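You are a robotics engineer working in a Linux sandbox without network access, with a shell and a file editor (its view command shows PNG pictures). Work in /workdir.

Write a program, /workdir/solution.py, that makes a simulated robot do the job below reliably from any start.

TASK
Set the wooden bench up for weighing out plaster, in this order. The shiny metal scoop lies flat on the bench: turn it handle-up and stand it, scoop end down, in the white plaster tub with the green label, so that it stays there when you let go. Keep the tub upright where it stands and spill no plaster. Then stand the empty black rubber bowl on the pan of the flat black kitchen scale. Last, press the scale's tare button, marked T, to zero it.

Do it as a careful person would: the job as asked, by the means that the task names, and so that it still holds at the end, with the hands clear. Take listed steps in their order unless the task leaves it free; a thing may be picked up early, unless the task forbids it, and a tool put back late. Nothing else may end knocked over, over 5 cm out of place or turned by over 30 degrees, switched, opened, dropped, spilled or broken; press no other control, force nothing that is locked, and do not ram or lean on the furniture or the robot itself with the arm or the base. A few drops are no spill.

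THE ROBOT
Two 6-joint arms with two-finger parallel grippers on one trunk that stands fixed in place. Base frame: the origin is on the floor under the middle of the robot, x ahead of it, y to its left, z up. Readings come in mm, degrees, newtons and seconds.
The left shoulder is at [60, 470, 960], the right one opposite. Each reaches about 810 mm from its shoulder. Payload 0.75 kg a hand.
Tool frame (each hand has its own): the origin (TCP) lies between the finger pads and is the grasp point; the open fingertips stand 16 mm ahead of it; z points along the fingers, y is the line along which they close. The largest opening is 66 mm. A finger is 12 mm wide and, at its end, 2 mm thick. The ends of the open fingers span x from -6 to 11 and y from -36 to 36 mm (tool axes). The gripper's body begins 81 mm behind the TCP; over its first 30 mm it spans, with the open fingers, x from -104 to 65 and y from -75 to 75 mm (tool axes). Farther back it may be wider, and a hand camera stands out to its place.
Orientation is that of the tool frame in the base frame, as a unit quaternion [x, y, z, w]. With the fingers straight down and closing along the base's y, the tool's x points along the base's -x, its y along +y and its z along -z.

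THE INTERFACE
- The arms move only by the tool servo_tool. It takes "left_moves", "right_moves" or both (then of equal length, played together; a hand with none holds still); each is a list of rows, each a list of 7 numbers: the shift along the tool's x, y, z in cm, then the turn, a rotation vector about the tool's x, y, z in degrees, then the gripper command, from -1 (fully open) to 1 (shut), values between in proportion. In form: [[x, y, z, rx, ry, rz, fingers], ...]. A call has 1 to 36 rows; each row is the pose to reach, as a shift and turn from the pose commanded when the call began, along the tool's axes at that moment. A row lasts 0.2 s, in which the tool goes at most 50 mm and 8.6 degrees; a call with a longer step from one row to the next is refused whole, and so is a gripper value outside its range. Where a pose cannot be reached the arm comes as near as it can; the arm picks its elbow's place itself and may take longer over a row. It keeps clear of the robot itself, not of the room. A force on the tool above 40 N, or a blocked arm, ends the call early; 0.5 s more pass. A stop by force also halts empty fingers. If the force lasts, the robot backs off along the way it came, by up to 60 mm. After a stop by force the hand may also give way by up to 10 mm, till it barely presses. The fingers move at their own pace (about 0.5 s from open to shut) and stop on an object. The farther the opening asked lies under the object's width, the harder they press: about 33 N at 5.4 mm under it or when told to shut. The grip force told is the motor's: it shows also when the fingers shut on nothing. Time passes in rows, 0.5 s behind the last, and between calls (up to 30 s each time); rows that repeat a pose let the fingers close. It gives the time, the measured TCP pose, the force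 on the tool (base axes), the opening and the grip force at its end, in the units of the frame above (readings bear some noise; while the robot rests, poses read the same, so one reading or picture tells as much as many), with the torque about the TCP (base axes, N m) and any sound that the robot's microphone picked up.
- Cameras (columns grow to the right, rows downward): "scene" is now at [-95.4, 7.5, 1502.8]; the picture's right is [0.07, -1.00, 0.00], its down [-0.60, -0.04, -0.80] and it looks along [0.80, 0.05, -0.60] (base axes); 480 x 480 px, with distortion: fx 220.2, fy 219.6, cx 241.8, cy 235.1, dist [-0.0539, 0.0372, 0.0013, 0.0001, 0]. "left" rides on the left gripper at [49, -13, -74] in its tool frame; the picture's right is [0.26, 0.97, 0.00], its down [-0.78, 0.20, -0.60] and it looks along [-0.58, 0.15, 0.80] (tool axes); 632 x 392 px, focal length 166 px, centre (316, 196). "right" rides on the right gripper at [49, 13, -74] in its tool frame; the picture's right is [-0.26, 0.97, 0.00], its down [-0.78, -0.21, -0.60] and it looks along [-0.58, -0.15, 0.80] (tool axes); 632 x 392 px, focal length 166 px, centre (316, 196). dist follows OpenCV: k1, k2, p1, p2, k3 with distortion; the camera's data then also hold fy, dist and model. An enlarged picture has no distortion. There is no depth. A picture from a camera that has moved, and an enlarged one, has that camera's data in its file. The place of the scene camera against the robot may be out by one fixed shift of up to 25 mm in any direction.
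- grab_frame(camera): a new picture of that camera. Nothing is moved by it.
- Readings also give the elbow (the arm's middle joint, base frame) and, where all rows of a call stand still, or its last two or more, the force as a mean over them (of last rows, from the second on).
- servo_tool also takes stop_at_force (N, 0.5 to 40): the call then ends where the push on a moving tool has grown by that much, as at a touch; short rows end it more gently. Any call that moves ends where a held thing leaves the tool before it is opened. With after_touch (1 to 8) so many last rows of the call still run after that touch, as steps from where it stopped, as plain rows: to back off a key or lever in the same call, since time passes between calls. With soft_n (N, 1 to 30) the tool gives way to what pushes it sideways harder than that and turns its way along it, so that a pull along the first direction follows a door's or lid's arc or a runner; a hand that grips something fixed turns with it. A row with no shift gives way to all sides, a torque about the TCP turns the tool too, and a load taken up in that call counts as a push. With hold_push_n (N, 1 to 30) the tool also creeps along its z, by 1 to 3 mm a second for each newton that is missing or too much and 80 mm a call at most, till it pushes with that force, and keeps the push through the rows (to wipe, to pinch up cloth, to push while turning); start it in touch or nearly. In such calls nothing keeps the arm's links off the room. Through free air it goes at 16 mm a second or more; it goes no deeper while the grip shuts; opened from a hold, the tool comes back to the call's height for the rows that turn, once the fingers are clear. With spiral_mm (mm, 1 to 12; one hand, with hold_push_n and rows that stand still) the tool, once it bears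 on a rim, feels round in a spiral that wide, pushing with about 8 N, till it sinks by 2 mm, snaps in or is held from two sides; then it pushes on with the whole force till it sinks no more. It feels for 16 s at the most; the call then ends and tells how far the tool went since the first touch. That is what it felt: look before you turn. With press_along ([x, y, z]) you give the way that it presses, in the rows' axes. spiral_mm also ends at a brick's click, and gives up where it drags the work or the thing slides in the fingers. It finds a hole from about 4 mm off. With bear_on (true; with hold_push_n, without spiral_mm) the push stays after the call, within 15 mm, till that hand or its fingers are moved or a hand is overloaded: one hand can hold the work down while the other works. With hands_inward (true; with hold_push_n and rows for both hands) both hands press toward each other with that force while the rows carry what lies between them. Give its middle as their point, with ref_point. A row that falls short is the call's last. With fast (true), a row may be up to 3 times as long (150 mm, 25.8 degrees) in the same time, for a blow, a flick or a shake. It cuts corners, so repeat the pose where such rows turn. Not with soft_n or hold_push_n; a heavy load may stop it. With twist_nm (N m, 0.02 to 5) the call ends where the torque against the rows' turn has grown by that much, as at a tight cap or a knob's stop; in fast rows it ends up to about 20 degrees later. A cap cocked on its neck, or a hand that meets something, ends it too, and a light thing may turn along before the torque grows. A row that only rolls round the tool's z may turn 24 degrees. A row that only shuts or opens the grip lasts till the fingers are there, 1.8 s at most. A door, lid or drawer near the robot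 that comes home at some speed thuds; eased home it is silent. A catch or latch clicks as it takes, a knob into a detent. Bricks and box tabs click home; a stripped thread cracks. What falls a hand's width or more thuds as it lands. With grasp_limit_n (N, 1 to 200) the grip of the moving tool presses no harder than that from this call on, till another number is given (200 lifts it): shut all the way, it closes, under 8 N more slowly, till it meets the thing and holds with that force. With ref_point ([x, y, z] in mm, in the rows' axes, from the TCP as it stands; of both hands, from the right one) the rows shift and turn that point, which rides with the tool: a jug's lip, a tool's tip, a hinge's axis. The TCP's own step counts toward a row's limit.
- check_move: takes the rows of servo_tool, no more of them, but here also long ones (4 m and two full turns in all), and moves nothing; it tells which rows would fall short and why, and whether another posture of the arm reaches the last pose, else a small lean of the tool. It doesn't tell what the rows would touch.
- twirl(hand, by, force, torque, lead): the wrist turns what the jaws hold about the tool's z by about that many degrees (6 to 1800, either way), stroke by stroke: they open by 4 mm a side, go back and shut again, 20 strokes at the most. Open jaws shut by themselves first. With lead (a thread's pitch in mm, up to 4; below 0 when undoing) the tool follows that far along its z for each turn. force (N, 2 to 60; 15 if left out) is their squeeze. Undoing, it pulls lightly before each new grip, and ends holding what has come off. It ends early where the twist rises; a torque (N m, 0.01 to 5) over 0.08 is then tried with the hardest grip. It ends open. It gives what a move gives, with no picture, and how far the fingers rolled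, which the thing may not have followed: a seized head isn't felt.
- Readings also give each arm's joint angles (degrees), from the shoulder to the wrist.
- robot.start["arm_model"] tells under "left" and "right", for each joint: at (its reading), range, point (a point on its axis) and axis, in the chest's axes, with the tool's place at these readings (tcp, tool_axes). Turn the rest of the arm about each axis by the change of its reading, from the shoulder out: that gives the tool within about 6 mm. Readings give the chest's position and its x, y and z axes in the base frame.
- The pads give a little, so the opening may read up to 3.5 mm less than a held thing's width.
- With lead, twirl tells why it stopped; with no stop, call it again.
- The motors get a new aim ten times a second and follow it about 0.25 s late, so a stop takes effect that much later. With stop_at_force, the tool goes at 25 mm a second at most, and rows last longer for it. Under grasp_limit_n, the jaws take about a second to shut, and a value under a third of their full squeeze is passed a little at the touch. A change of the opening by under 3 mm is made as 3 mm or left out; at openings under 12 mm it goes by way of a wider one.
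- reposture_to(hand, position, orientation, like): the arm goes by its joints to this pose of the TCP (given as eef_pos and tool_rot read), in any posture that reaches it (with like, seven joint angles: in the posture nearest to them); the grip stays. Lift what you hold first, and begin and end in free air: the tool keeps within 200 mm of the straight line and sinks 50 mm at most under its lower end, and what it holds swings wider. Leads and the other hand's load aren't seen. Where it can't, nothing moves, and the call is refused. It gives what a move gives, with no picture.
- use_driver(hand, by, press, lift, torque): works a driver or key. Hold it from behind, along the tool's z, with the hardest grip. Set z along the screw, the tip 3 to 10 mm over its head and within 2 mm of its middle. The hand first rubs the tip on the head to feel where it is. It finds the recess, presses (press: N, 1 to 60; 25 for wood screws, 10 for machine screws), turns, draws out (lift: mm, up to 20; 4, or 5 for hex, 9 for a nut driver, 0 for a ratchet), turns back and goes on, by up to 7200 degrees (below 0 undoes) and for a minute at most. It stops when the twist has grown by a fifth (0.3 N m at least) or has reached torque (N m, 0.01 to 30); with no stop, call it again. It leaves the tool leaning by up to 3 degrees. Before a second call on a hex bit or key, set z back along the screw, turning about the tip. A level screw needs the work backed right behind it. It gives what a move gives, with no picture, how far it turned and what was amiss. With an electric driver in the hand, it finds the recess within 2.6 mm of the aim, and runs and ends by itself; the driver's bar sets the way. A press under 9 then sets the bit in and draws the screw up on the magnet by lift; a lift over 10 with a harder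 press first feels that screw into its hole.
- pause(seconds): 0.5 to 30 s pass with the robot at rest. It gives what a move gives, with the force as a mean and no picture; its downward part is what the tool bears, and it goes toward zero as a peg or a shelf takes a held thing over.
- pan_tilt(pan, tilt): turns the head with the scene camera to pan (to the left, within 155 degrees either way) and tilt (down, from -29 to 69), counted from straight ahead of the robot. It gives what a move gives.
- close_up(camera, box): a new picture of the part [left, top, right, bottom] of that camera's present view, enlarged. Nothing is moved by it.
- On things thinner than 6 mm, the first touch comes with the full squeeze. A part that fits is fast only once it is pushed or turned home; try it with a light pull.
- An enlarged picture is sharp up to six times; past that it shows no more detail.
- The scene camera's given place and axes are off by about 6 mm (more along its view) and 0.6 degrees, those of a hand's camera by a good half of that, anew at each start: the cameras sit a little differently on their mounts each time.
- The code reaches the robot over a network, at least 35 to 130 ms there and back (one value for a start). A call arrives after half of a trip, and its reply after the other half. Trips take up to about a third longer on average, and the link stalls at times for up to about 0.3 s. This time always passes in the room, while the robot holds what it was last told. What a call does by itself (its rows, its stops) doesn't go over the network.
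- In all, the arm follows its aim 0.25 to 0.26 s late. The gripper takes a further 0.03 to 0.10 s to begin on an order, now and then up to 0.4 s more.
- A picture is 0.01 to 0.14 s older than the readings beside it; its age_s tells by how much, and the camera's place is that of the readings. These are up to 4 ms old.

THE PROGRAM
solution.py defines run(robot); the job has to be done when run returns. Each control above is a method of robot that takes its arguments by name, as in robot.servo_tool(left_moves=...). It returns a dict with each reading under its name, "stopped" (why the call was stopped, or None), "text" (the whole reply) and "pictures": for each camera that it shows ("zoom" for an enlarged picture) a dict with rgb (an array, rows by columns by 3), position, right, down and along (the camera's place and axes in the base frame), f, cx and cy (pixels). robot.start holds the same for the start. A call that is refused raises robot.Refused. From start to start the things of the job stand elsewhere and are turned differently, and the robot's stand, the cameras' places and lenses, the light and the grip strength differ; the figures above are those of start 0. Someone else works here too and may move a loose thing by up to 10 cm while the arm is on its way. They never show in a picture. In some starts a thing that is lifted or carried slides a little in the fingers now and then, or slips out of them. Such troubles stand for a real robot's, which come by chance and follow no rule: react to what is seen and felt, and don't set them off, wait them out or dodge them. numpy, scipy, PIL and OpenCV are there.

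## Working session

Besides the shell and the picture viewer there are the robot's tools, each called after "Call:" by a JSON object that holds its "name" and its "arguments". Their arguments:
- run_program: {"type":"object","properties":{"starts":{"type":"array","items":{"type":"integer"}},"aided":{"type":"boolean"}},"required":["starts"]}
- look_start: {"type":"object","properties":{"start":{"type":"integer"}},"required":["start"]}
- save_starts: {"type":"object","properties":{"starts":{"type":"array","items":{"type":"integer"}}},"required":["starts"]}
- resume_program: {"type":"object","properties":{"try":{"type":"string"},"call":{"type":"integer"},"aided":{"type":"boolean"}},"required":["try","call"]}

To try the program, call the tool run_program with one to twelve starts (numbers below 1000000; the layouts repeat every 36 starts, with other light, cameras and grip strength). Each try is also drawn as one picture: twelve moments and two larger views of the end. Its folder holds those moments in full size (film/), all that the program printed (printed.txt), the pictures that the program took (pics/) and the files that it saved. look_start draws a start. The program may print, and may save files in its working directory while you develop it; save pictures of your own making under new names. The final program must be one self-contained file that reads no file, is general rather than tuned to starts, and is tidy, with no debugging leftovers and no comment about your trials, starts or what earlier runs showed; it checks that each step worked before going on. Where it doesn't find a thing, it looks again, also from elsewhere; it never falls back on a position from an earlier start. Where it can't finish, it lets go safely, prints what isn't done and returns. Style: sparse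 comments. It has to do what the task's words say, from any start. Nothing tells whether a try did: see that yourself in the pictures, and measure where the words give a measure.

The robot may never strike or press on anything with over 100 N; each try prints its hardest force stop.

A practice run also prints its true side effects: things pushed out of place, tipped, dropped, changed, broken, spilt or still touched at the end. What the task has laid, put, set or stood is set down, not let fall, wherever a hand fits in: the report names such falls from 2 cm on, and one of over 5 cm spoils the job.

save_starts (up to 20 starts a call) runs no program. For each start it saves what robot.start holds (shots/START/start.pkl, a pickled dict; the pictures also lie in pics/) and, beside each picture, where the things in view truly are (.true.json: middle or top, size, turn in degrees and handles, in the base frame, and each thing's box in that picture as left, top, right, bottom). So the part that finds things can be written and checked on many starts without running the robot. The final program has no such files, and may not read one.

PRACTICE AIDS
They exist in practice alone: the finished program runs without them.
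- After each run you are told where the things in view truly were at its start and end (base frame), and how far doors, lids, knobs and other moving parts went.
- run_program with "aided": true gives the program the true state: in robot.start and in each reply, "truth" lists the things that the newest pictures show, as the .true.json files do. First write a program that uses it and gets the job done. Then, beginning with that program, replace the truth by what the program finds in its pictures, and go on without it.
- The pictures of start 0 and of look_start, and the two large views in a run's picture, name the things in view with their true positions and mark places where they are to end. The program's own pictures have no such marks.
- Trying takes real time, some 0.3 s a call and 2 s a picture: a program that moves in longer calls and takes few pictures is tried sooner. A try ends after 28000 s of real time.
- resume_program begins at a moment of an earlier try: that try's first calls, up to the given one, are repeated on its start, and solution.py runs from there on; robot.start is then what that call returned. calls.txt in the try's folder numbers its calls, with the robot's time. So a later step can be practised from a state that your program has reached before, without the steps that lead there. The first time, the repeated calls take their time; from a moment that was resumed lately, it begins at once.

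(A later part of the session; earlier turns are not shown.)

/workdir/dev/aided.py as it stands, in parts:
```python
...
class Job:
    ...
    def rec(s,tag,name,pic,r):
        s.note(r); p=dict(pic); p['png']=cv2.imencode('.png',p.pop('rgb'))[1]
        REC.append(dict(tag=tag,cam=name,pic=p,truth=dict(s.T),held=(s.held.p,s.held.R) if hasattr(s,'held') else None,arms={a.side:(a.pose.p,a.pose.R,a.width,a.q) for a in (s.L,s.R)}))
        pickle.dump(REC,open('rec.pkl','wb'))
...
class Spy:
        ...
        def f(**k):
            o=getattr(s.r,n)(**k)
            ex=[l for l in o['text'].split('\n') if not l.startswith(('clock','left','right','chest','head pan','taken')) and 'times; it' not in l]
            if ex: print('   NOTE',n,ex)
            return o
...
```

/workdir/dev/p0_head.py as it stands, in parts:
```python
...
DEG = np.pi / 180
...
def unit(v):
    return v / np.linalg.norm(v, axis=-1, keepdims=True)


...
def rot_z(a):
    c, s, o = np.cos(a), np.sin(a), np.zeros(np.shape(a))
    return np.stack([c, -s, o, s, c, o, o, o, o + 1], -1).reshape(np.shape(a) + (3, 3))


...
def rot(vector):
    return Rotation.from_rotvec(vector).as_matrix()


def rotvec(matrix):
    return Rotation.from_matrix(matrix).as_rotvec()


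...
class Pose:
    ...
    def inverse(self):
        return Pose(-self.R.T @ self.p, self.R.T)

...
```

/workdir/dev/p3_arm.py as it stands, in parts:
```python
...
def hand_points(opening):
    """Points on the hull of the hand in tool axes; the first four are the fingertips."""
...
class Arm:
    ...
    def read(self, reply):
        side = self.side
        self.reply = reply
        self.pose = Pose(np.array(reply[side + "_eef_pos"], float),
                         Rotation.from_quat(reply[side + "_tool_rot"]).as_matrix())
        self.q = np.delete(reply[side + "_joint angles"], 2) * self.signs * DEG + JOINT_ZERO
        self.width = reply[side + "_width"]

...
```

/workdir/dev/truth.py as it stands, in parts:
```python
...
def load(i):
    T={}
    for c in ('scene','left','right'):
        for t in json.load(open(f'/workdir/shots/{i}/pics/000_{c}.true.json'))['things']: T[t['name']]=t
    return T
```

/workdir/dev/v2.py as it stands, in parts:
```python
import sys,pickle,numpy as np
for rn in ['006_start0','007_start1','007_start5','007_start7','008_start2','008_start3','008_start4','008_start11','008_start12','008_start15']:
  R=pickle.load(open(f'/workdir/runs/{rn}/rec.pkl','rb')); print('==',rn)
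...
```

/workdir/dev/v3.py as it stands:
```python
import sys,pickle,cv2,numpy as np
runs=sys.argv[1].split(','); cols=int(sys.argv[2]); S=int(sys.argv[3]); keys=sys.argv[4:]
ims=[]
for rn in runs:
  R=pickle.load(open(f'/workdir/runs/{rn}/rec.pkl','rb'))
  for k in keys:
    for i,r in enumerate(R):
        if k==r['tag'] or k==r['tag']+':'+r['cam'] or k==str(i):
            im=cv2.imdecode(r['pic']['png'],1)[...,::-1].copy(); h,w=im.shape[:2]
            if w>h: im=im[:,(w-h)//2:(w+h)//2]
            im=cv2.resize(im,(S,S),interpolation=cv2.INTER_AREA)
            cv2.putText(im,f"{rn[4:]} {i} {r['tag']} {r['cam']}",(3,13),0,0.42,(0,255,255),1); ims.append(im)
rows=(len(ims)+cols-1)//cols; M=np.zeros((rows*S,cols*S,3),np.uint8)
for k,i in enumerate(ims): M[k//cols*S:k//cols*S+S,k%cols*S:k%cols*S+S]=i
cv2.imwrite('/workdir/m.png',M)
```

View /workdir/m.png

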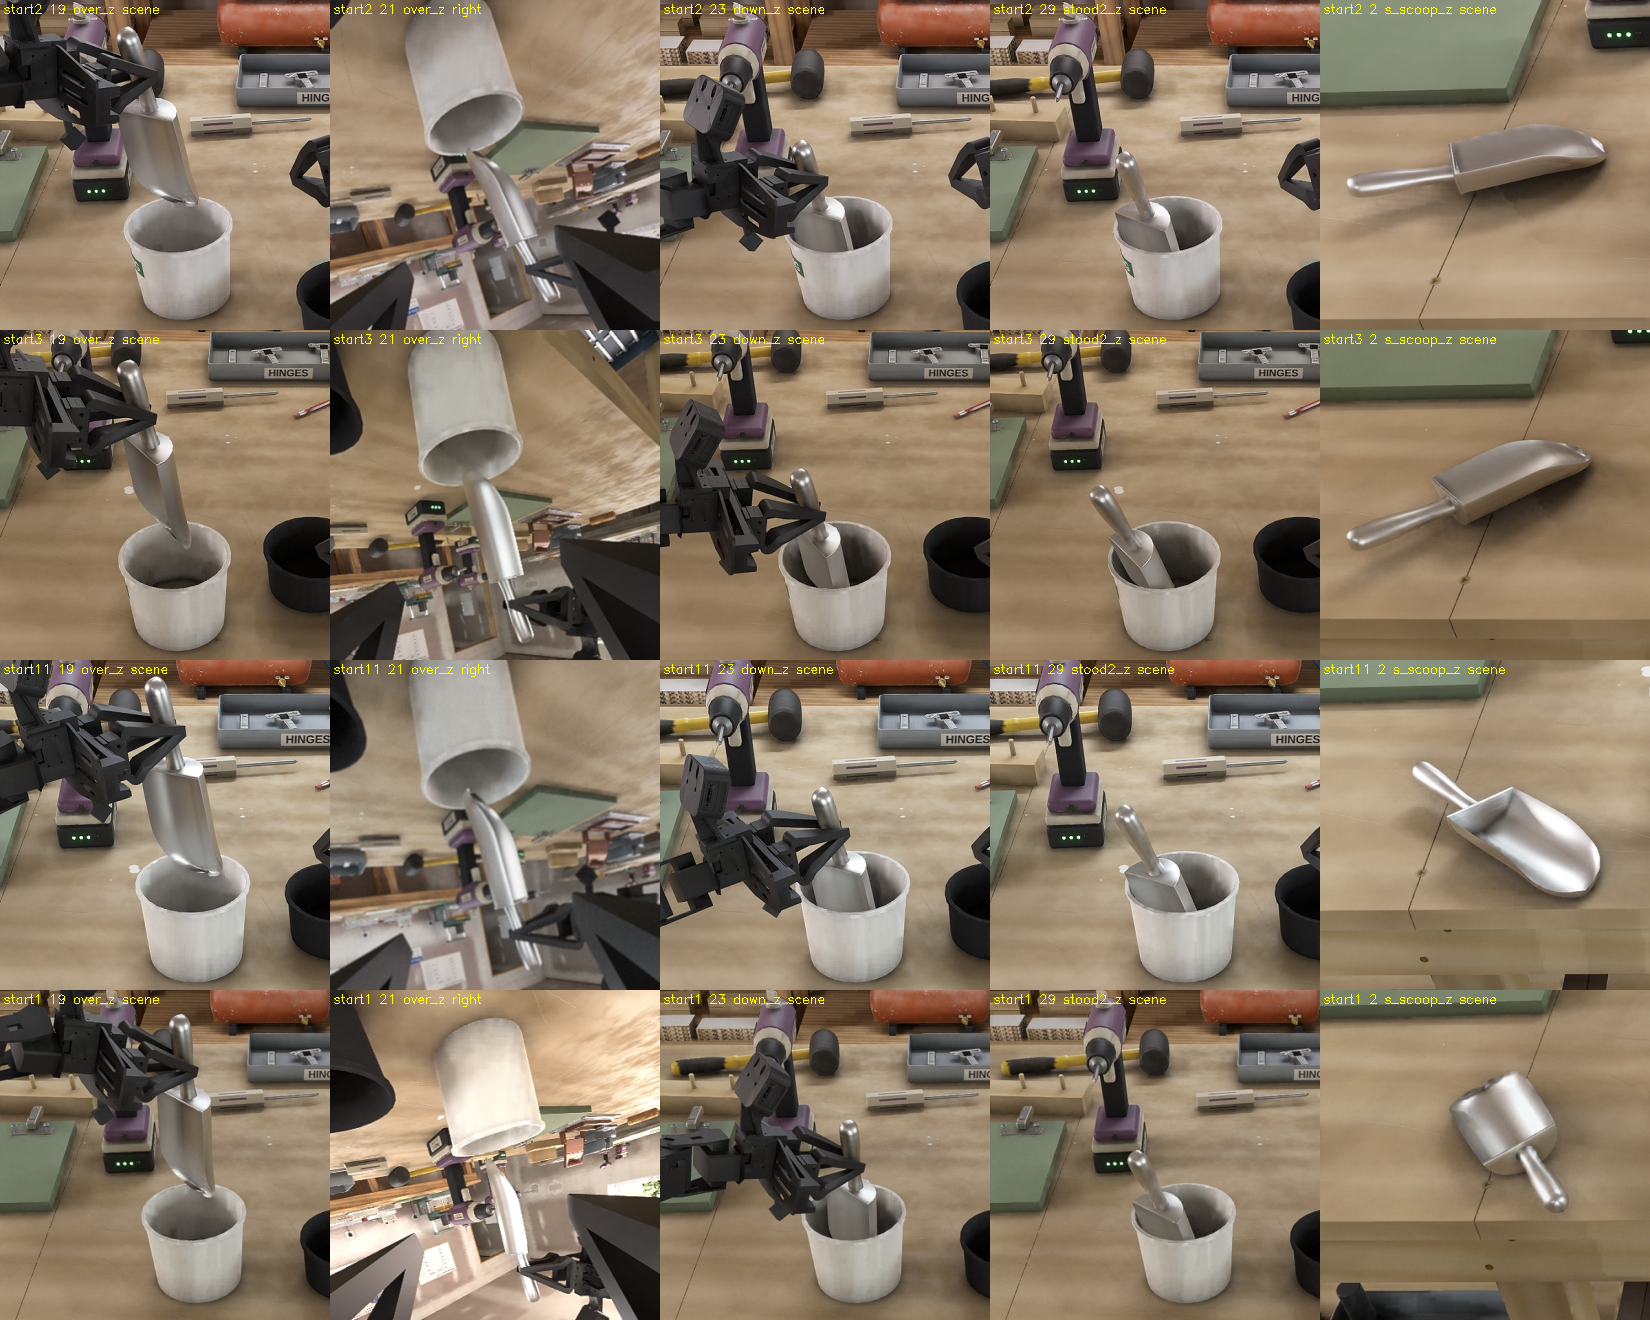

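```bash
cd /workdir/dev; python3 - <<E
import pickle,cv2,numpy as np
R=pickle.load(open('/workdir/runs/008_start2/rec.pkl','rb'))
for r in R[:8]:
    print(r['tag'],{k:(np.round(v,3) if k!='png' and not isinstance(v,str) else '') for k,v in r['pic'].items()})
print(R[0]['truth'].keys())
E
python3 v3.py 008_start12,008_start15,008_start4 4 400 survey_z stood2_z s_scale_z end_scale_z
```

```text
survey {'position': array([-1.0050e+02,  1.0000e-01,  1.4926e+03]), 'right': array([ 0.001, -1.   ,  0.   ]), 'down': array([-0.67 , -0.001, -0.742]), 'along': array([ 0.742,  0.001, -0.67 ]), 'f': np.float64(242.3), 'cx': np.float64(241.8), 'cy': np.float64(235.1), 'fy': np.float64(241.7), 'dist': array([-0.054,  0.037,  0.001,  0.   ,  0.   ]), 'model': '', 'age_s': np.float64(0.036), 'png': ''}
survey_z {'position': array([-1.0050e+02,  1.0000e-01,  1.4926e+03]), 'right': array([ 0.001, -1.   ,  0.   ]), 'down': array([-0.67 , -0.001, -0.742]), 'along': array([ 0.742,  0.001, -0.67 ]), 'f': np.float64(360.2), 'cx': np.float64(249.7), 'cy': np.float64(263.9), 'age_s': np.float64(0.052), 'png': ''}
s_scoop_z {'position': array([-1.0050e+02,  1.0000e-01,  1.4926e+03]), 'right': array([ 0.001, -1.   ,  0.   ]), 'down': array([-0.67 , -0.001, -0.742]), 'along': array([ 0.742,  0.001, -0.67 ]), 'f': np.float64(1578.0), 'cx': np.float64(844.2), 'cy': np.float64(373.7), 'age_s': np.float64(0.035), 'png': ''}
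s_tub_z {'position': array([-1.0050e+02,  1.0000e-01,  1.4926e+03]), 'right': array([ 0.001, -1.   ,  0.   ]), 'down': array([-0.67 , -0.001, -0.742]), 'along': array([ 0.742,  0.001, -0.67 ]), 'f': np.float64(2066.6), 'cx': np.float64(529.7), 'cy': np.float64(438.6), 'age_s': np.float64(0.051), 'png': ''}
s_bowl_z {'position': array([-1.0050e+02,  1.0000e-01,  1.4926e+03]), 'right': array([ 0.001, -1.   ,  0.   ]), 'down': array([-0.67 , -0.001, -0.742]), 'along': array([ 0.742,  0.001, -0.67 ]), 'f': np.float64(1964.7), 'cx': np.float64(95.9), 'cy': np.float64(330.9), 'age_s': np.float64(0.024), 'png': ''}
s_scale_z {'position': array([-1.0050e+02,  1.0000e-01,  1.4926e+03]), 'right': array([ 0.001, -1.   ,  0.   ]), 'down': array([-0.67 , -0.001, -0.742]), 'along': array([ 0.742,  0.001, -0.67 ]), 'f': np.float64(1417.7), 'cx': np.float64(-118.2), 'cy': np.float64(291.3), 'age_s': np.float64(0.054), 'png': ''}
scoop_look {'position': array([ 645.4,  430.3, 1077.4]), 'right': array([-0.8  , -0.6  ,  0.003]), 'down': array([-0.576,  0.769,  0.278]), 'along': array([-0.169,  0.22 , -0.961]), 'f': np.float64(166.0), 'cx': np.float64(316.0), 'cy': np.float64(196.0), 'age_s': np.float64(0.049), 'png': ''}
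scoop_look_z {'position': array([ 645.4,  430.2, 1077.4]), 'right': array([-0.8  , -0.6  ,  0.003]), 'down': array([-0.576,  0.769,  0.277]), 'along': array([-0.168,  0.22 , -0.961]), 'f': np.float64(312.9), 'cx': np.float64(261.3), 'cy': np.float64(369.4), 'age_s': np.float64(0.032), 'png': ''}
dict_keys(['flour scoop', 'plaster tub', 'rubber bowl', 'kitchen scale pan'])
```

View /workdir/m.png

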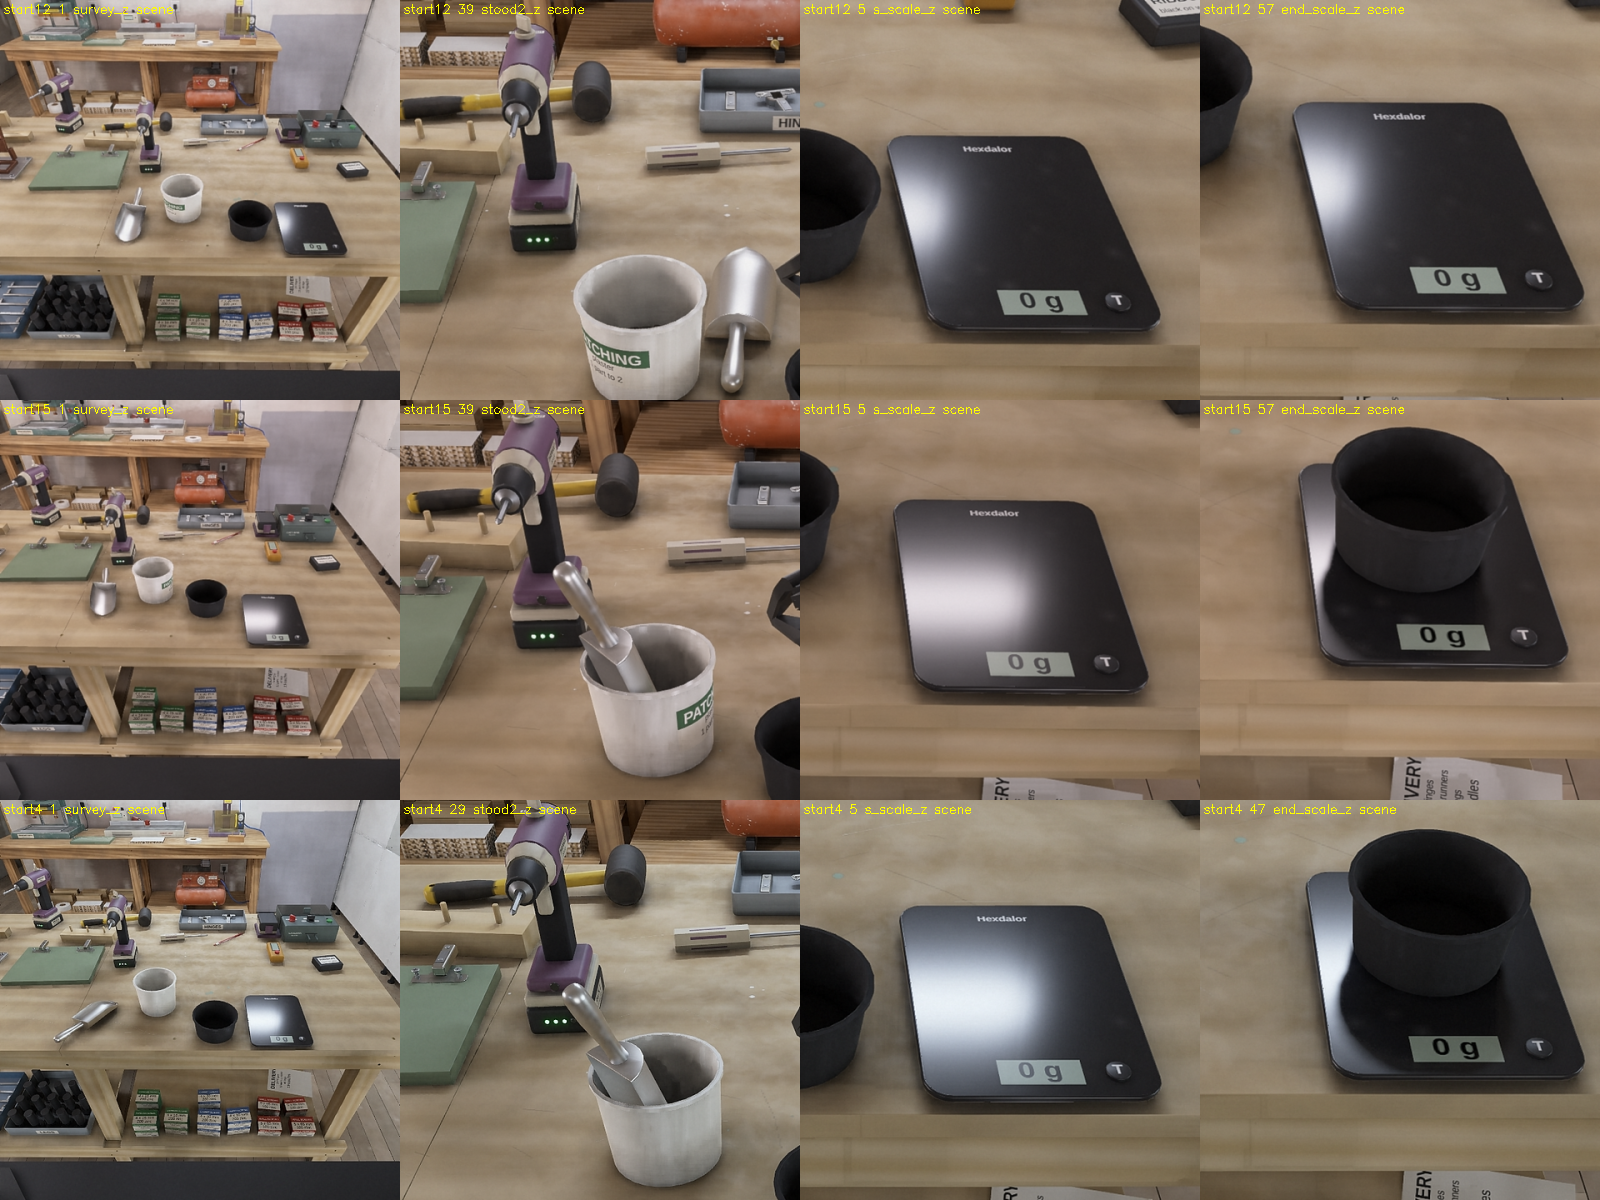

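```bash
cd /workdir/dev; cat > p1_things.py <<'E'
# ---------------------------------------------------------------- the things

TUB_HEIGHT, BOWL_HEIGHT, RIM_RADIUS, SCALE_HEIGHT = 100.0, 60.0, 60.0, 18.0
HANDLE_HEIGHT = 25.0
SCOOP_TIP = np.array([-172.0, 0.0, -15.0])
PAN = np.array([18.0, 0.0, SCALE_HEIGHT])
DISPLAY = np.array([-86.0, 0.0, SCALE_HEIGHT])
BUTTON = np.array([-86.0, -55.0, SCALE_HEIGHT + 3])


@dataclass
class Shape:
    """An outline of convex parts: how much greyer and lighter it is inside, or merely unlike."""
    parts: list
    greyer: float = 0.0
    lighter: float = 0.0
    unlike: float = 0.0
    weight: float = 1.0


def rings(*profile):
    """Circles (radius, z) about the z axis."""
    a = np.arange(28) * 2 * np.pi / 28
    return np.vstack([np.stack([r * np.cos(a), r * np.sin(a), z + 0 * a], -1) for r, z in profile])


def trough(*sections):
    """U-shaped cross-sections (x, half width, rim, bottom)."""
    a = np.linspace(0, np.pi, 13)
    return np.vstack([np.stack([x + 0 * a, w * np.sign(np.cos(a)) * np.abs(np.cos(a)) ** 0.8,
                                rim + (bottom - rim) * np.abs(np.sin(a)) ** 0.8], -1)
                      for x, w, rim, bottom in sections])


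def slab(length, width, corner, *levels):
    points = rings(*((corner, z) for z in levels))
    return points + np.sign(points + 1e-6) * [length / 2 - corner, width / 2 - corner, 0]


# The scoop's origin is the grip point on its handle; x runs to the handle's end, z to the open side.
SCOOP_BODY = trough((-42, 37, 16, -25), (-112, 37, 14, -25), (-142, 31, 5, -24), (-162, 19, -6, -21),
                    (-172, 5, -15, -17))
SCOOP_HANDLE = [np.roll(rings(*profile), 1, axis=1) for profile in
                (((7, -42), (7, -18)), ((7, -18), (10, 22), (9.5, 38), (7, 45), (2, 48)))]
SCOOP = [Shape([SCOOP_BODY, *SCOOP_HANDLE], greyer=1.0, unlike=0.3)]
TUB = [Shape([rings((50, 0), (57, 94)), rings((RIM_RADIUS, 95), (RIM_RADIUS, TUB_HEIGHT))], greyer=1.0, lighter=0.6)]
BOWL = [Shape([rings((52, 0), (57, 54)), rings((RIM_RADIUS, 55), (RIM_RADIUS, BOWL_HEIGHT))], lighter=-0.8)]
SCALE = [Shape([slab(220, 170, 20, 3, SCALE_HEIGHT)], greyer=0.8, lighter=-0.4),
         Shape([DISPLAY + slab(25, 61, 0.1, 0)], lighter=1.0, weight=0.5)]


E
cat > p2_vision.py <<'E'
# ---------------------------------------------------------------- vision

class View:
    """One picture, in which things are found by the contrast across their outlines."""

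    def __init__(self, picture, shift=0.0):
        self.picture = picture
        self.eye = np.add(picture["position"], shift)
        self.axes = np.array([picture[axis] for axis in ("right", "down", "along")], float).T
        self.size = np.array(picture["rgb"].shape[1::-1])
        self.blurred = {}

    def project(self, points):
        local = (points - self.eye) @ self.axes
        xy = local[..., :2] / np.maximum(local[..., 2:], 5)
        if "dist" in self.picture:
            k1, k2 = self.picture["dist"][:2]
            r2 = (xy ** 2).sum(-1, keepdims=True)
            xy = xy * (1 + k1 * r2 + k2 * r2 ** 2)
        return xy * self.picture["f"] + [self.picture["cx"], self.picture["cy"]]

    def sees(self, points, margin=2):
        uv = self.project(points)
        return ((uv > margin) & (uv < self.size - margin)).all(-1)

    def tones(self, points, blur):
        """Greyness (wood has the least) and lightness at these points, smoothed over blur mm."""
        depth = (points.reshape(-1, 3)[::7].mean(0) - self.eye) @ self.axes[:, 2]
        level = int(np.clip(round(2 * np.log2(blur * self.picture["f"] / max(depth, 60))), -1, 8))
        if level not in self.blurred:
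            rgb = cv2.GaussianBlur(self.picture["rgb"].astype(np.float32), None, 0.6) + 12
            tones = np.dstack([np.log(rgb[..., 2] / rgb[..., 1]) / 0.13, np.log(rgb.mean(-1)) / 0.5])
            self.blurred[level] = cv2.GaussianBlur(tones, None, 2 ** (level / 2))
        uv = self.project(points).astype(np.float32).reshape(-1, points.shape[-2], 2)
        tones = cv2.remap(self.blurred[level], uv, None, cv2.INTER_LINEAR, borderMode=cv2.BORDER_REPLICATE)
        return tones.reshape(points.shape[:-1] + (2,))

    def covered(self, points, parts):
        """Which of the points lie, in the picture, within any of the convex parts."""
        uv, within = self.project(points), np.zeros(len(points), bool)
        for part in parts:
            corners = cv2.convexHull(self.project(part).astype(np.float32))[:, 0]
            sides, spokes = np.roll(corners, -1, 0) - corners, uv[:, None] - corners
            within |= (sides[:, 0] * spokes[..., 1] >= sides[:, 1] * spokes[..., 0]).all(1)
        return within

    def outline(self, shape, pose, hidden, count):
        """Visible points on the outline and their outward directions in the thing's axes, and their share."""
        eye = pose.inverse()(self.eye)
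        placed = [pose(part) for part in shape.parts]
        loops = []
        for part, uv in zip(shape.parts, map(self.project, placed)):
            order = cv2.convexHull(uv.astype(np.float32), returnPoints=False)[:, 0]
            corners = part[np.append(order, order[0])]
            lengths = np.linalg.norm(np.diff(unit(corners - eye), axis=0), axis=1)
            loops.append((corners, np.append(0, np.cumsum(lengths))))
        spacing = sum(marks[-1] for _, marks in loops) / count
        found, total = [], 0
        for corners, marks in loops:
            at = np.arange(spacing / 2, marks[-1], spacing)
            points = np.stack([np.interp(at, marks, column) for column in corners.T], -1)
            out = unit(np.cross(np.diff(corners, axis=0)[np.searchsorted(marks, at) - 1], points - eye))
            beside = pose(points + 1.5 * out)
            free = ~self.covered(beside, placed)
            total += free.sum()
            found.append(np.hstack([points, out])[free & self.sees(beside) & ~self.covered(beside, hidden)])
        found = np.vstack(found)
        return found[:, :3], found[:, 3:], len(found) / max(total, 1)

    def contrast(self, thing, pose, shifts, turns, reach, hidden=(), count=150):
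        """How well the outline matches, up to 1, with the pose shifted and turned in its own axes."""
        p, R = pose(shifts)[:, None], (pose.R @ turns).swapaxes(-1, -2)
        score, weight = np.zeros(len(shifts)), 0.0
        for shape in thing:
            points, out, share = self.outline(shape, pose, hidden, count * shape.weight)
            if len(points):
                inside, outside = (self.tones(p + (points + s * reach * out) @ R, 0.6 * reach) for s in (-1, 1))
                step = inside - outside
                match = (1 - shape.unlike) * np.tanh(step @ [shape.greyer, shape.lighter])
                match += shape.unlike * np.tanh(2 * np.abs(step[..., 1]))
                score += shape.weight * share * match.mean(-1)
                weight += shape.weight * share
        return score / max(weight, 0.3)

    def fit(self, thing, pose, spread, hidden=(), reaches=(8, 8, 8, 6, 6, 4, 4, 3, 3, 2, 2, 1.5, 1.5, 1.5)):
        """The best match near the pose, and its score; spread is in mm and degrees, in the thing's axes."""
        random = np.random.default_rng(0)
        spread = np.multiply(spread, [1, 1, 1, DEG, DEG, DEG])
        mean, scatter, now = np.zeros(6), np.eye(6), pose
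        for reach in reaches:
            tries = random.multivariate_normal(mean, scatter, 500)
            turns = rot(mean[3:] * spread[3:]).T @ rot(tries[:, 3:] * spread[3:])
            shifts = ((tries - mean) * spread)[:, :3] @ pose.R.T @ now.R
            merit = self.contrast(thing, now, shifts, turns, reach, hidden) - 0.02 * np.log1p(tries ** 2).sum(1)
            best = tries[np.argsort(merit)[-40:]]
            mean, scatter = best.mean(0), 0.3 * scatter + 0.9 * np.cov(best.T)
            now = pose @ Pose(mean[:3] * spread[:3], rot(mean[3:] * spread[3:]))
        return now, self.score(thing, now, hidden)

    def score(self, thing, pose, hidden=()):
        return self.contrast(thing, pose, np.zeros((1, 3)), np.eye(3), 2.5, hidden)[0]


E
cat > lib.py <<'E'
import pickle,sys,time,glob,os
for _f in ('p0_head','p1_things','p2_vision','p3_arm'): exec(open(f'/workdir/dev/{_f}.py').read())
np.set_printoptions(precision=1,suppress=True,linewidth=200)
RUNS=['006_start0','007_start1','007_start5','007_start7','008_start2','008_start3','008_start4','008_start11','008_start12','008_start15']
def recs(rn,*tags):
    for r in pickle.load(open(f'/workdir/runs/{rn}/rec.pkl','rb')):
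        if not tags or r['tag'] in tags or r['tag']+':'+r['cam'] in tags:
            r['pic']['rgb']=cv2.imdecode(r['pic']['png'],1); r['run']=rn
            yield r
def tpose(r,n):
    T=r['truth']
    if n=='scale': p=T['kitchen scale pan']['top']; return Pose(np.array([p[0]-18,p[1],880.]))
    t=T[{'scoop':'flour scoop','tub':'plaster tub','bowl':'rubber bowl'}[n]]
    if n=='scoop':
        R=rot_z(t['yaw']*DEG); return Pose(np.array(t['handles'][0])-R@[3.5,0,0],R)
    return Pose(np.array([*t['centre'][:2],t['centre'][2]-(50 if n=='tub' else 30)]))
def draw(v,items,label='',hidden=(),crop=None,S=None):
    im=v.picture['rgb'][...,::-1].copy(); k=2; im=cv2.resize(im,None,fx=k,fy=k,interpolation=cv2.INTER_CUBIC); allp=[]
    for thing,pose,col in items:
        for sh in thing:
            P,N,_=v.outline(sh,pose,hidden,110*sh.weight)
            for u in v.project(pose(P)): cv2.circle(im,tuple(((u+.5)*k).astype(int)),2,col,-1); allp.append(u*k)
    if crop and allp:
        a=np.array(allp); c=(a.min(0)+a.max(0))/2; h=(a.max(0)-a.min(0)).max()/2*crop
        M=np.array([[1,0,h-c[0]],[0,1,h-c[1]]]); im=cv2.warpAffine(im,M,(int(2*h),int(2*h)))
    if S: im=cv2.resize(im,(int(S*im.shape[1]/im.shape[0]),S),interpolation=cv2.INTER_AREA)
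    cv2.putText(im,label,(3,13),0,0.42,(0,255,255),1); return im
def sheet(ims,cols,out='/workdir/m.png'):
    H=max(i.shape[0] for i in ims); W=max(i.shape[1] for i in ims)
    rows=(len(ims)+cols-1)//cols; M=np.zeros((rows*H,cols*W,3),np.uint8)
    for k,i in enumerate(ims): M[k//cols*H:k//cols*H+i.shape[0],k%cols*W:k%cols*W+i.shape[1]]=i
    cv2.imwrite(out,M)
E
cat > t1.py <<'E'
exec(open('/workdir/dev/lib.py').read())
ims=[]
for rn in RUNS:
    line=rn
    for r in recs(rn,'s_scoop_z','s_tub_z','s_bowl_z','s_scale_z'):
        n=r['tag'][2:-2]; thing={'scoop':SCOOP,'tub':TUB,'bowl':BOWL,'scale':SCALE}[n]
        v=View(r['pic']); t=tpose(r,n); t0=time.time()
        p,s=v.fit(thing,t,[20,20,0,0,0,8 if n in('scoop','scale') else 0])
        line+=f" | {n} {(p.p-t.p)[:2]} {rotvec(t.R.T@p.R)[2]/DEG:.1f} s{s:.2f}"
        if RUNS.index(rn)%2: ims.append(draw(v,[(thing,p,(0,0,255))],rn,crop=1.2,S=330))
    print(line,round(time.time()-t0,2))
sheet(ims[0::4]+ims[1::4]+ims[2::4]+ims[3::4],5)
E
python3 t1.py
```

```text
006_start0 | scoop [-0.2  5.2] -1.0 s0.48 | tub [-8.8  4. ] 0.0 s0.45 | bowl [-7.5 -3.3] 0.0 s0.51 | scale [-8.5 -2.6] -0.8 s0.80 0.21
007_start1 | scoop [ 17.  -11.4] 0.7 s0.56 | tub [ 14.9 -14.1] 0.0 s0.40 | bowl [ 19.5 -13.6] 0.0 s0.58 | scale [ 20.1 -19.8] 0.0 s0.81 0.21
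007_start5 | scoop [21.6 36.5] 1.1 s0.47 | tub [16.5 30.3] 0.0 s0.40 | bowl [19.3 27.8] 0.0 s0.52 | scale [18.7 22.1] 0.0 s0.77 0.22
007_start7 | scoop [  0.6 -19.8] 1.1 s0.29 | tub [ -7.4 -21. ] 0.0 s0.55 | bowl [-10.  -20.2] 0.0 s0.71 | scale [ -9.7 -17.2] 0.1 s0.76 0.21
008_start2 | scoop [6.1 9.3] -9.3 s0.41 | tub [ 5.1 14.8] 0.0 s0.61 | bowl [ 7.6 17.8] 0.0 s0.69 | scale [ 9.6 18.3] 0.5 s0.63 0.21
008_start3 | scoop [ 5.4 18.3] -9.4 s0.46 | tub [-5.  15.3] 0.0 s0.40 | bowl [0.7 8. ] 0.0 s0.51 | scale [-1.3  7.9] -0.4 s0.79 0.21
008_start4 | scoop [  6.8 -10.7] -8.4 s0.51 | tub [  2.  -12.4] 0.0 s0.34 | bowl [  2.9 -22.1] 0.0 s0.52 | scale [  4.9 -21.8] 0.0 s0.72 0.2
008_start11 | scoop [ -3.2 -11. ] 0.1 s0.46 | tub [-2.1 -4.8] 0.0 s0.34 | bowl [ 2.  -9.6] 0.0 s0.47 | scale [  3.9 -18.6] -0.4 s0.74 0.21
008_start12 | scoop [-28.4 -14.8] 1.3 s0.55 | tub [-26.3 -14.8] 0.0 s0.64 | bowl [-26.2 -10.1] 0.0 s0.70 | scale [-26.7  -6.3] 0.2 s0.72 0.21
008_start15 | scoop [16.8 -2.7] 2.5 s0.53 | tub [32.7  1.1] 0.0 s0.40 | bowl [24.  -6.1] 0.0 s0.49 | scale [ 13.9 -14.4] -0.3 s0.73 0.2
```

View /workdir/m.png

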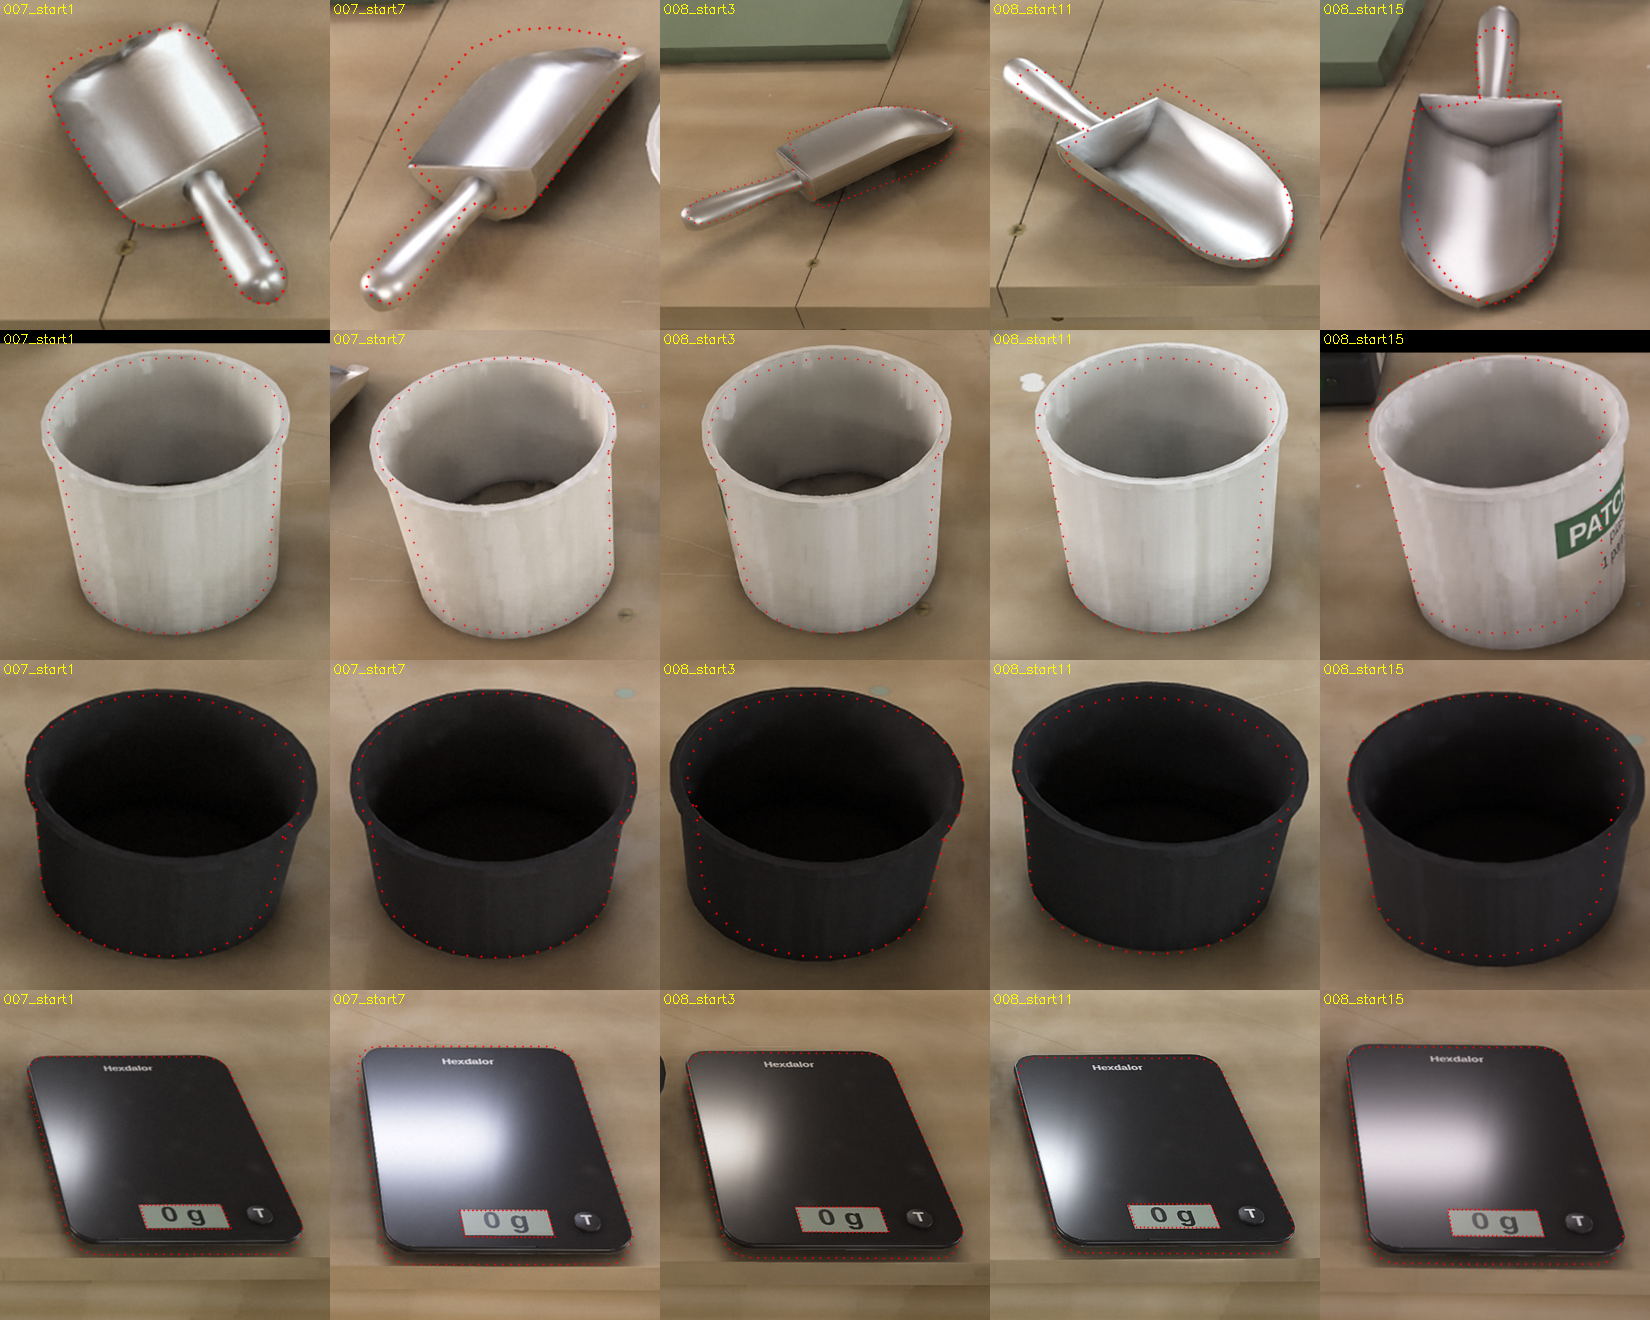

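```bash
cd /workdir/dev; cat > t2.py <<'E'
exec(open('/workdir/dev/lib.py').read())
n=sys.argv[1]
def cup(x,**k): return [Shape([rings((x[0],0),(x[1],x[3]-1)),rings((x[2],x[3]),(x[2],x[4]))],**k)]
def troughp(e,*sections):
    a = np.linspace(0, np.pi, 13)
    return np.vstack([np.stack([x + 0 * a, w * np.sign(np.cos(a)) * np.abs(np.cos(a)) ** e,
                                rim + (bottom - rim) * np.abs(np.sin(a)) ** e], -1) for x, w, rim, bottom in sections])
def scoop(x):
    b=troughp(x[0]/20,(x[1],x[2],x[3],x[4]),(-105,x[5],x[6],x[7]),(-140,x[8],x[9],x[10]),(-160,x[11],x[12],x[13]),(x[14],x[15],x[16],x[17]))
    h=[np.roll(rings(*p),1,axis=1) for p in (((x[18],x[1]),(x[19],x[20])),((x[19],x[20]),(x[21],15),(x[22],35),(x[23],44),(2,x[24])))]
    return [Shape([b,*h],greyer=0.6,unlike=0.6)]
cfg={'tub':(lambda x:cup(x,greyer=1.0,lighter=0.6),[52,60,63,95,100],['s_tub_z','near_z:right']),
 'bowl':(lambda x:cup(x,lighter=-0.8),[54,60,63,55,60],['s_bowl_z','bowl_look_z']),
 'scale':(lambda x:[Shape([slab(x[0],x[1],x[2],x[3],18)],greyer=0.8,lighter=-0.4),Shape([[x[4],x[7],18]+slab(x[5],x[6],0.1,0)],lighter=1.0,weight=0.5)],[220,170,20,10,-86,25,61,0],['s_scale_z']),
 'scoop':(scoop,[16,-42,35,12,-25,37,14,-25,31,5,-24,19,-6,-21,-172,5,-15,-17,7,7,-18,10,9.5,7,48],['s_scoop_z','scoop_look_z','scoop_look','scoop_hover'])}
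make,x,tags=cfg[n]; x=np.array(x,float)
data=[]
for rn in RUNS:
    for r in recs(rn,*tags):
        v=View(r['pic']); hand=r['cam']!='scene'; hid=[]
        if hand:
            a=r['arms'][r['cam']]; hp=hand_points(a[2])[:12]; hid=[Pose(a[0],a[1])(np.vstack([f,f*[1,0,1]+[0,np.sign(f[0,1])*a[2]/2,0]])) for f in (hp[0::2],hp[1::2])]
        sp=[20,20,5 if hand else 1,3 if hand else .5,3 if hand else .5,6 if n in('scoop','scale') else 0]
        if n=='scoop': sp[3]=6; sp[4]=3 if hand else 1
        data.append([v,tpose(r,n),sp,hid,None,r])
for it in range(3):
    th=make(x)
    for d in data: d[4],s=d[0].fit(th,d[1],d[2],d[3])
    def tot(x):
        th=make(x); return np.mean([d[0].contrast(th,d[4],np.zeros((1,3)),np.eye(3),1.5,d[3],200)[0] for d in data])
    best=tot(x); print(it,round(best,3),x,flush=True)
    for step in (2,0.7) if it<2 else (0.7,0.3):
        for i in range(len(x)):
            for sg in (1,-1):
                ok=False
                while True:
                    y=x.copy(); y[i]+=sg*step; t=tot(y)
                    if t>best+1e-4: x,best,ok=y,t,True
                    else: break
                if ok: break
print(round(best,3),list(x.round(1)))
th=make(x); pickle.dump([(d[5]['run'],d[5]['tag'],d[4].p,d[4].R) for d in data],open(f'/tmp/fit_{n}.pkl','wb'))
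sheet([draw(d[0],[(th,d[4],(0,0,255))],d[5]['run']+d[5]['tag'],d[3],crop=1.2,S=330) for d in data[::max(1,len(data)//20)][:20]],5,f'/workdir/m_{n}.png')
E
export OMP_NUM_THREADS=1 OPENBLAS_NUM_THREADS=1; (python3 t2.py scoop > /tmp/scoop.txt 2>&1 &) ; for n in tub bowl scale; do python3 t2.py $n; done; sleep 100; cat /tmp/scoop.txt
```

```text
0 0.709 [ 52.  60.  63.  95. 100.]
1 0.756 [ 53.3  60.   63.7  97.1 100. ]
2 0.782 [ 54.   60.   63.7  96.4 100.7]
0.787 [np.float64(54.3), np.float64(60.4), np.float64(63.7), np.float64(96.4), np.float64(101.0)]
0 0.715 [54. 60. 63. 55. 60.]
1 0.731 [54.7 59.3 63.  55.7 60.7]
2 0.731 [54.7 59.3 63.  55.7 60.7]
0.731 [np.float64(54.7), np.float64(59.3), np.float64(63.0), np.float64(55.7), np.float64(60.7)]
0 0.733 [220. 170.  20.  10. -86.  25.  61.   0.]
1 0.752 [218.  170.   19.3  10.  -86.7  25.   60.3   0. ]
2 0.753 [218.  170.   19.3  10.  -86.7  24.3  60.3   0. ]
0.754 [np.float64(218.0), np.float64(170.3), np.float64(19.6), np.float64(10.0), np.float64(-86.7), np.float64(24.3), np.float64(60.3), np.float64(-0.3)]
0 0.507 [  16.   -42.    35.    12.   -25.    37.    14.   -25.    31.     5.   -24.    19.    -6.   -21.  -172.     5.   -15.   -17.     7.     7.   -18.    10.     9.5    7.    48. ]
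1 0.537 [  16.   -42.    35.    12.   -23.    36.3   14.   -25.    33.     5.7  -24.    19.    -6.   -23.  -170.     5.   -15.   -19.     7.     7.    -6.     8.7    9.5    7.7   48. ]
2 0.548 [  16.   -42.    35.    12.   -21.    36.3   13.3  -24.3   33.     7.7  -24.7   19.7   -6.   -25.  -169.3    5.   -15.   -19.     7.     7.    -7.3    8.7    9.5    7.7   48. ]
0.549 [np.float64(16.7), np.float64(-42.0), np.float64(34.7), np.float64(12.0), np.float64(-21.0), np.float64(36.3), np.float64(13.3), np.float64(-24.3), np.float64(33.0), np.float64(7.7), np.float64(-24.7), np.float64(20.0), np.float64(-6.0), np.float64(-25.0), np.float64(-169.3), np.float64(5.0), np.float64(-15.0), np.float64(-19.0), np.float64(7.0), np.float64(7.0), np.float64(-7.3), np.float64(8.7), np.float64(9.2), np.float64(7.7), np.float64(48.0)]
```

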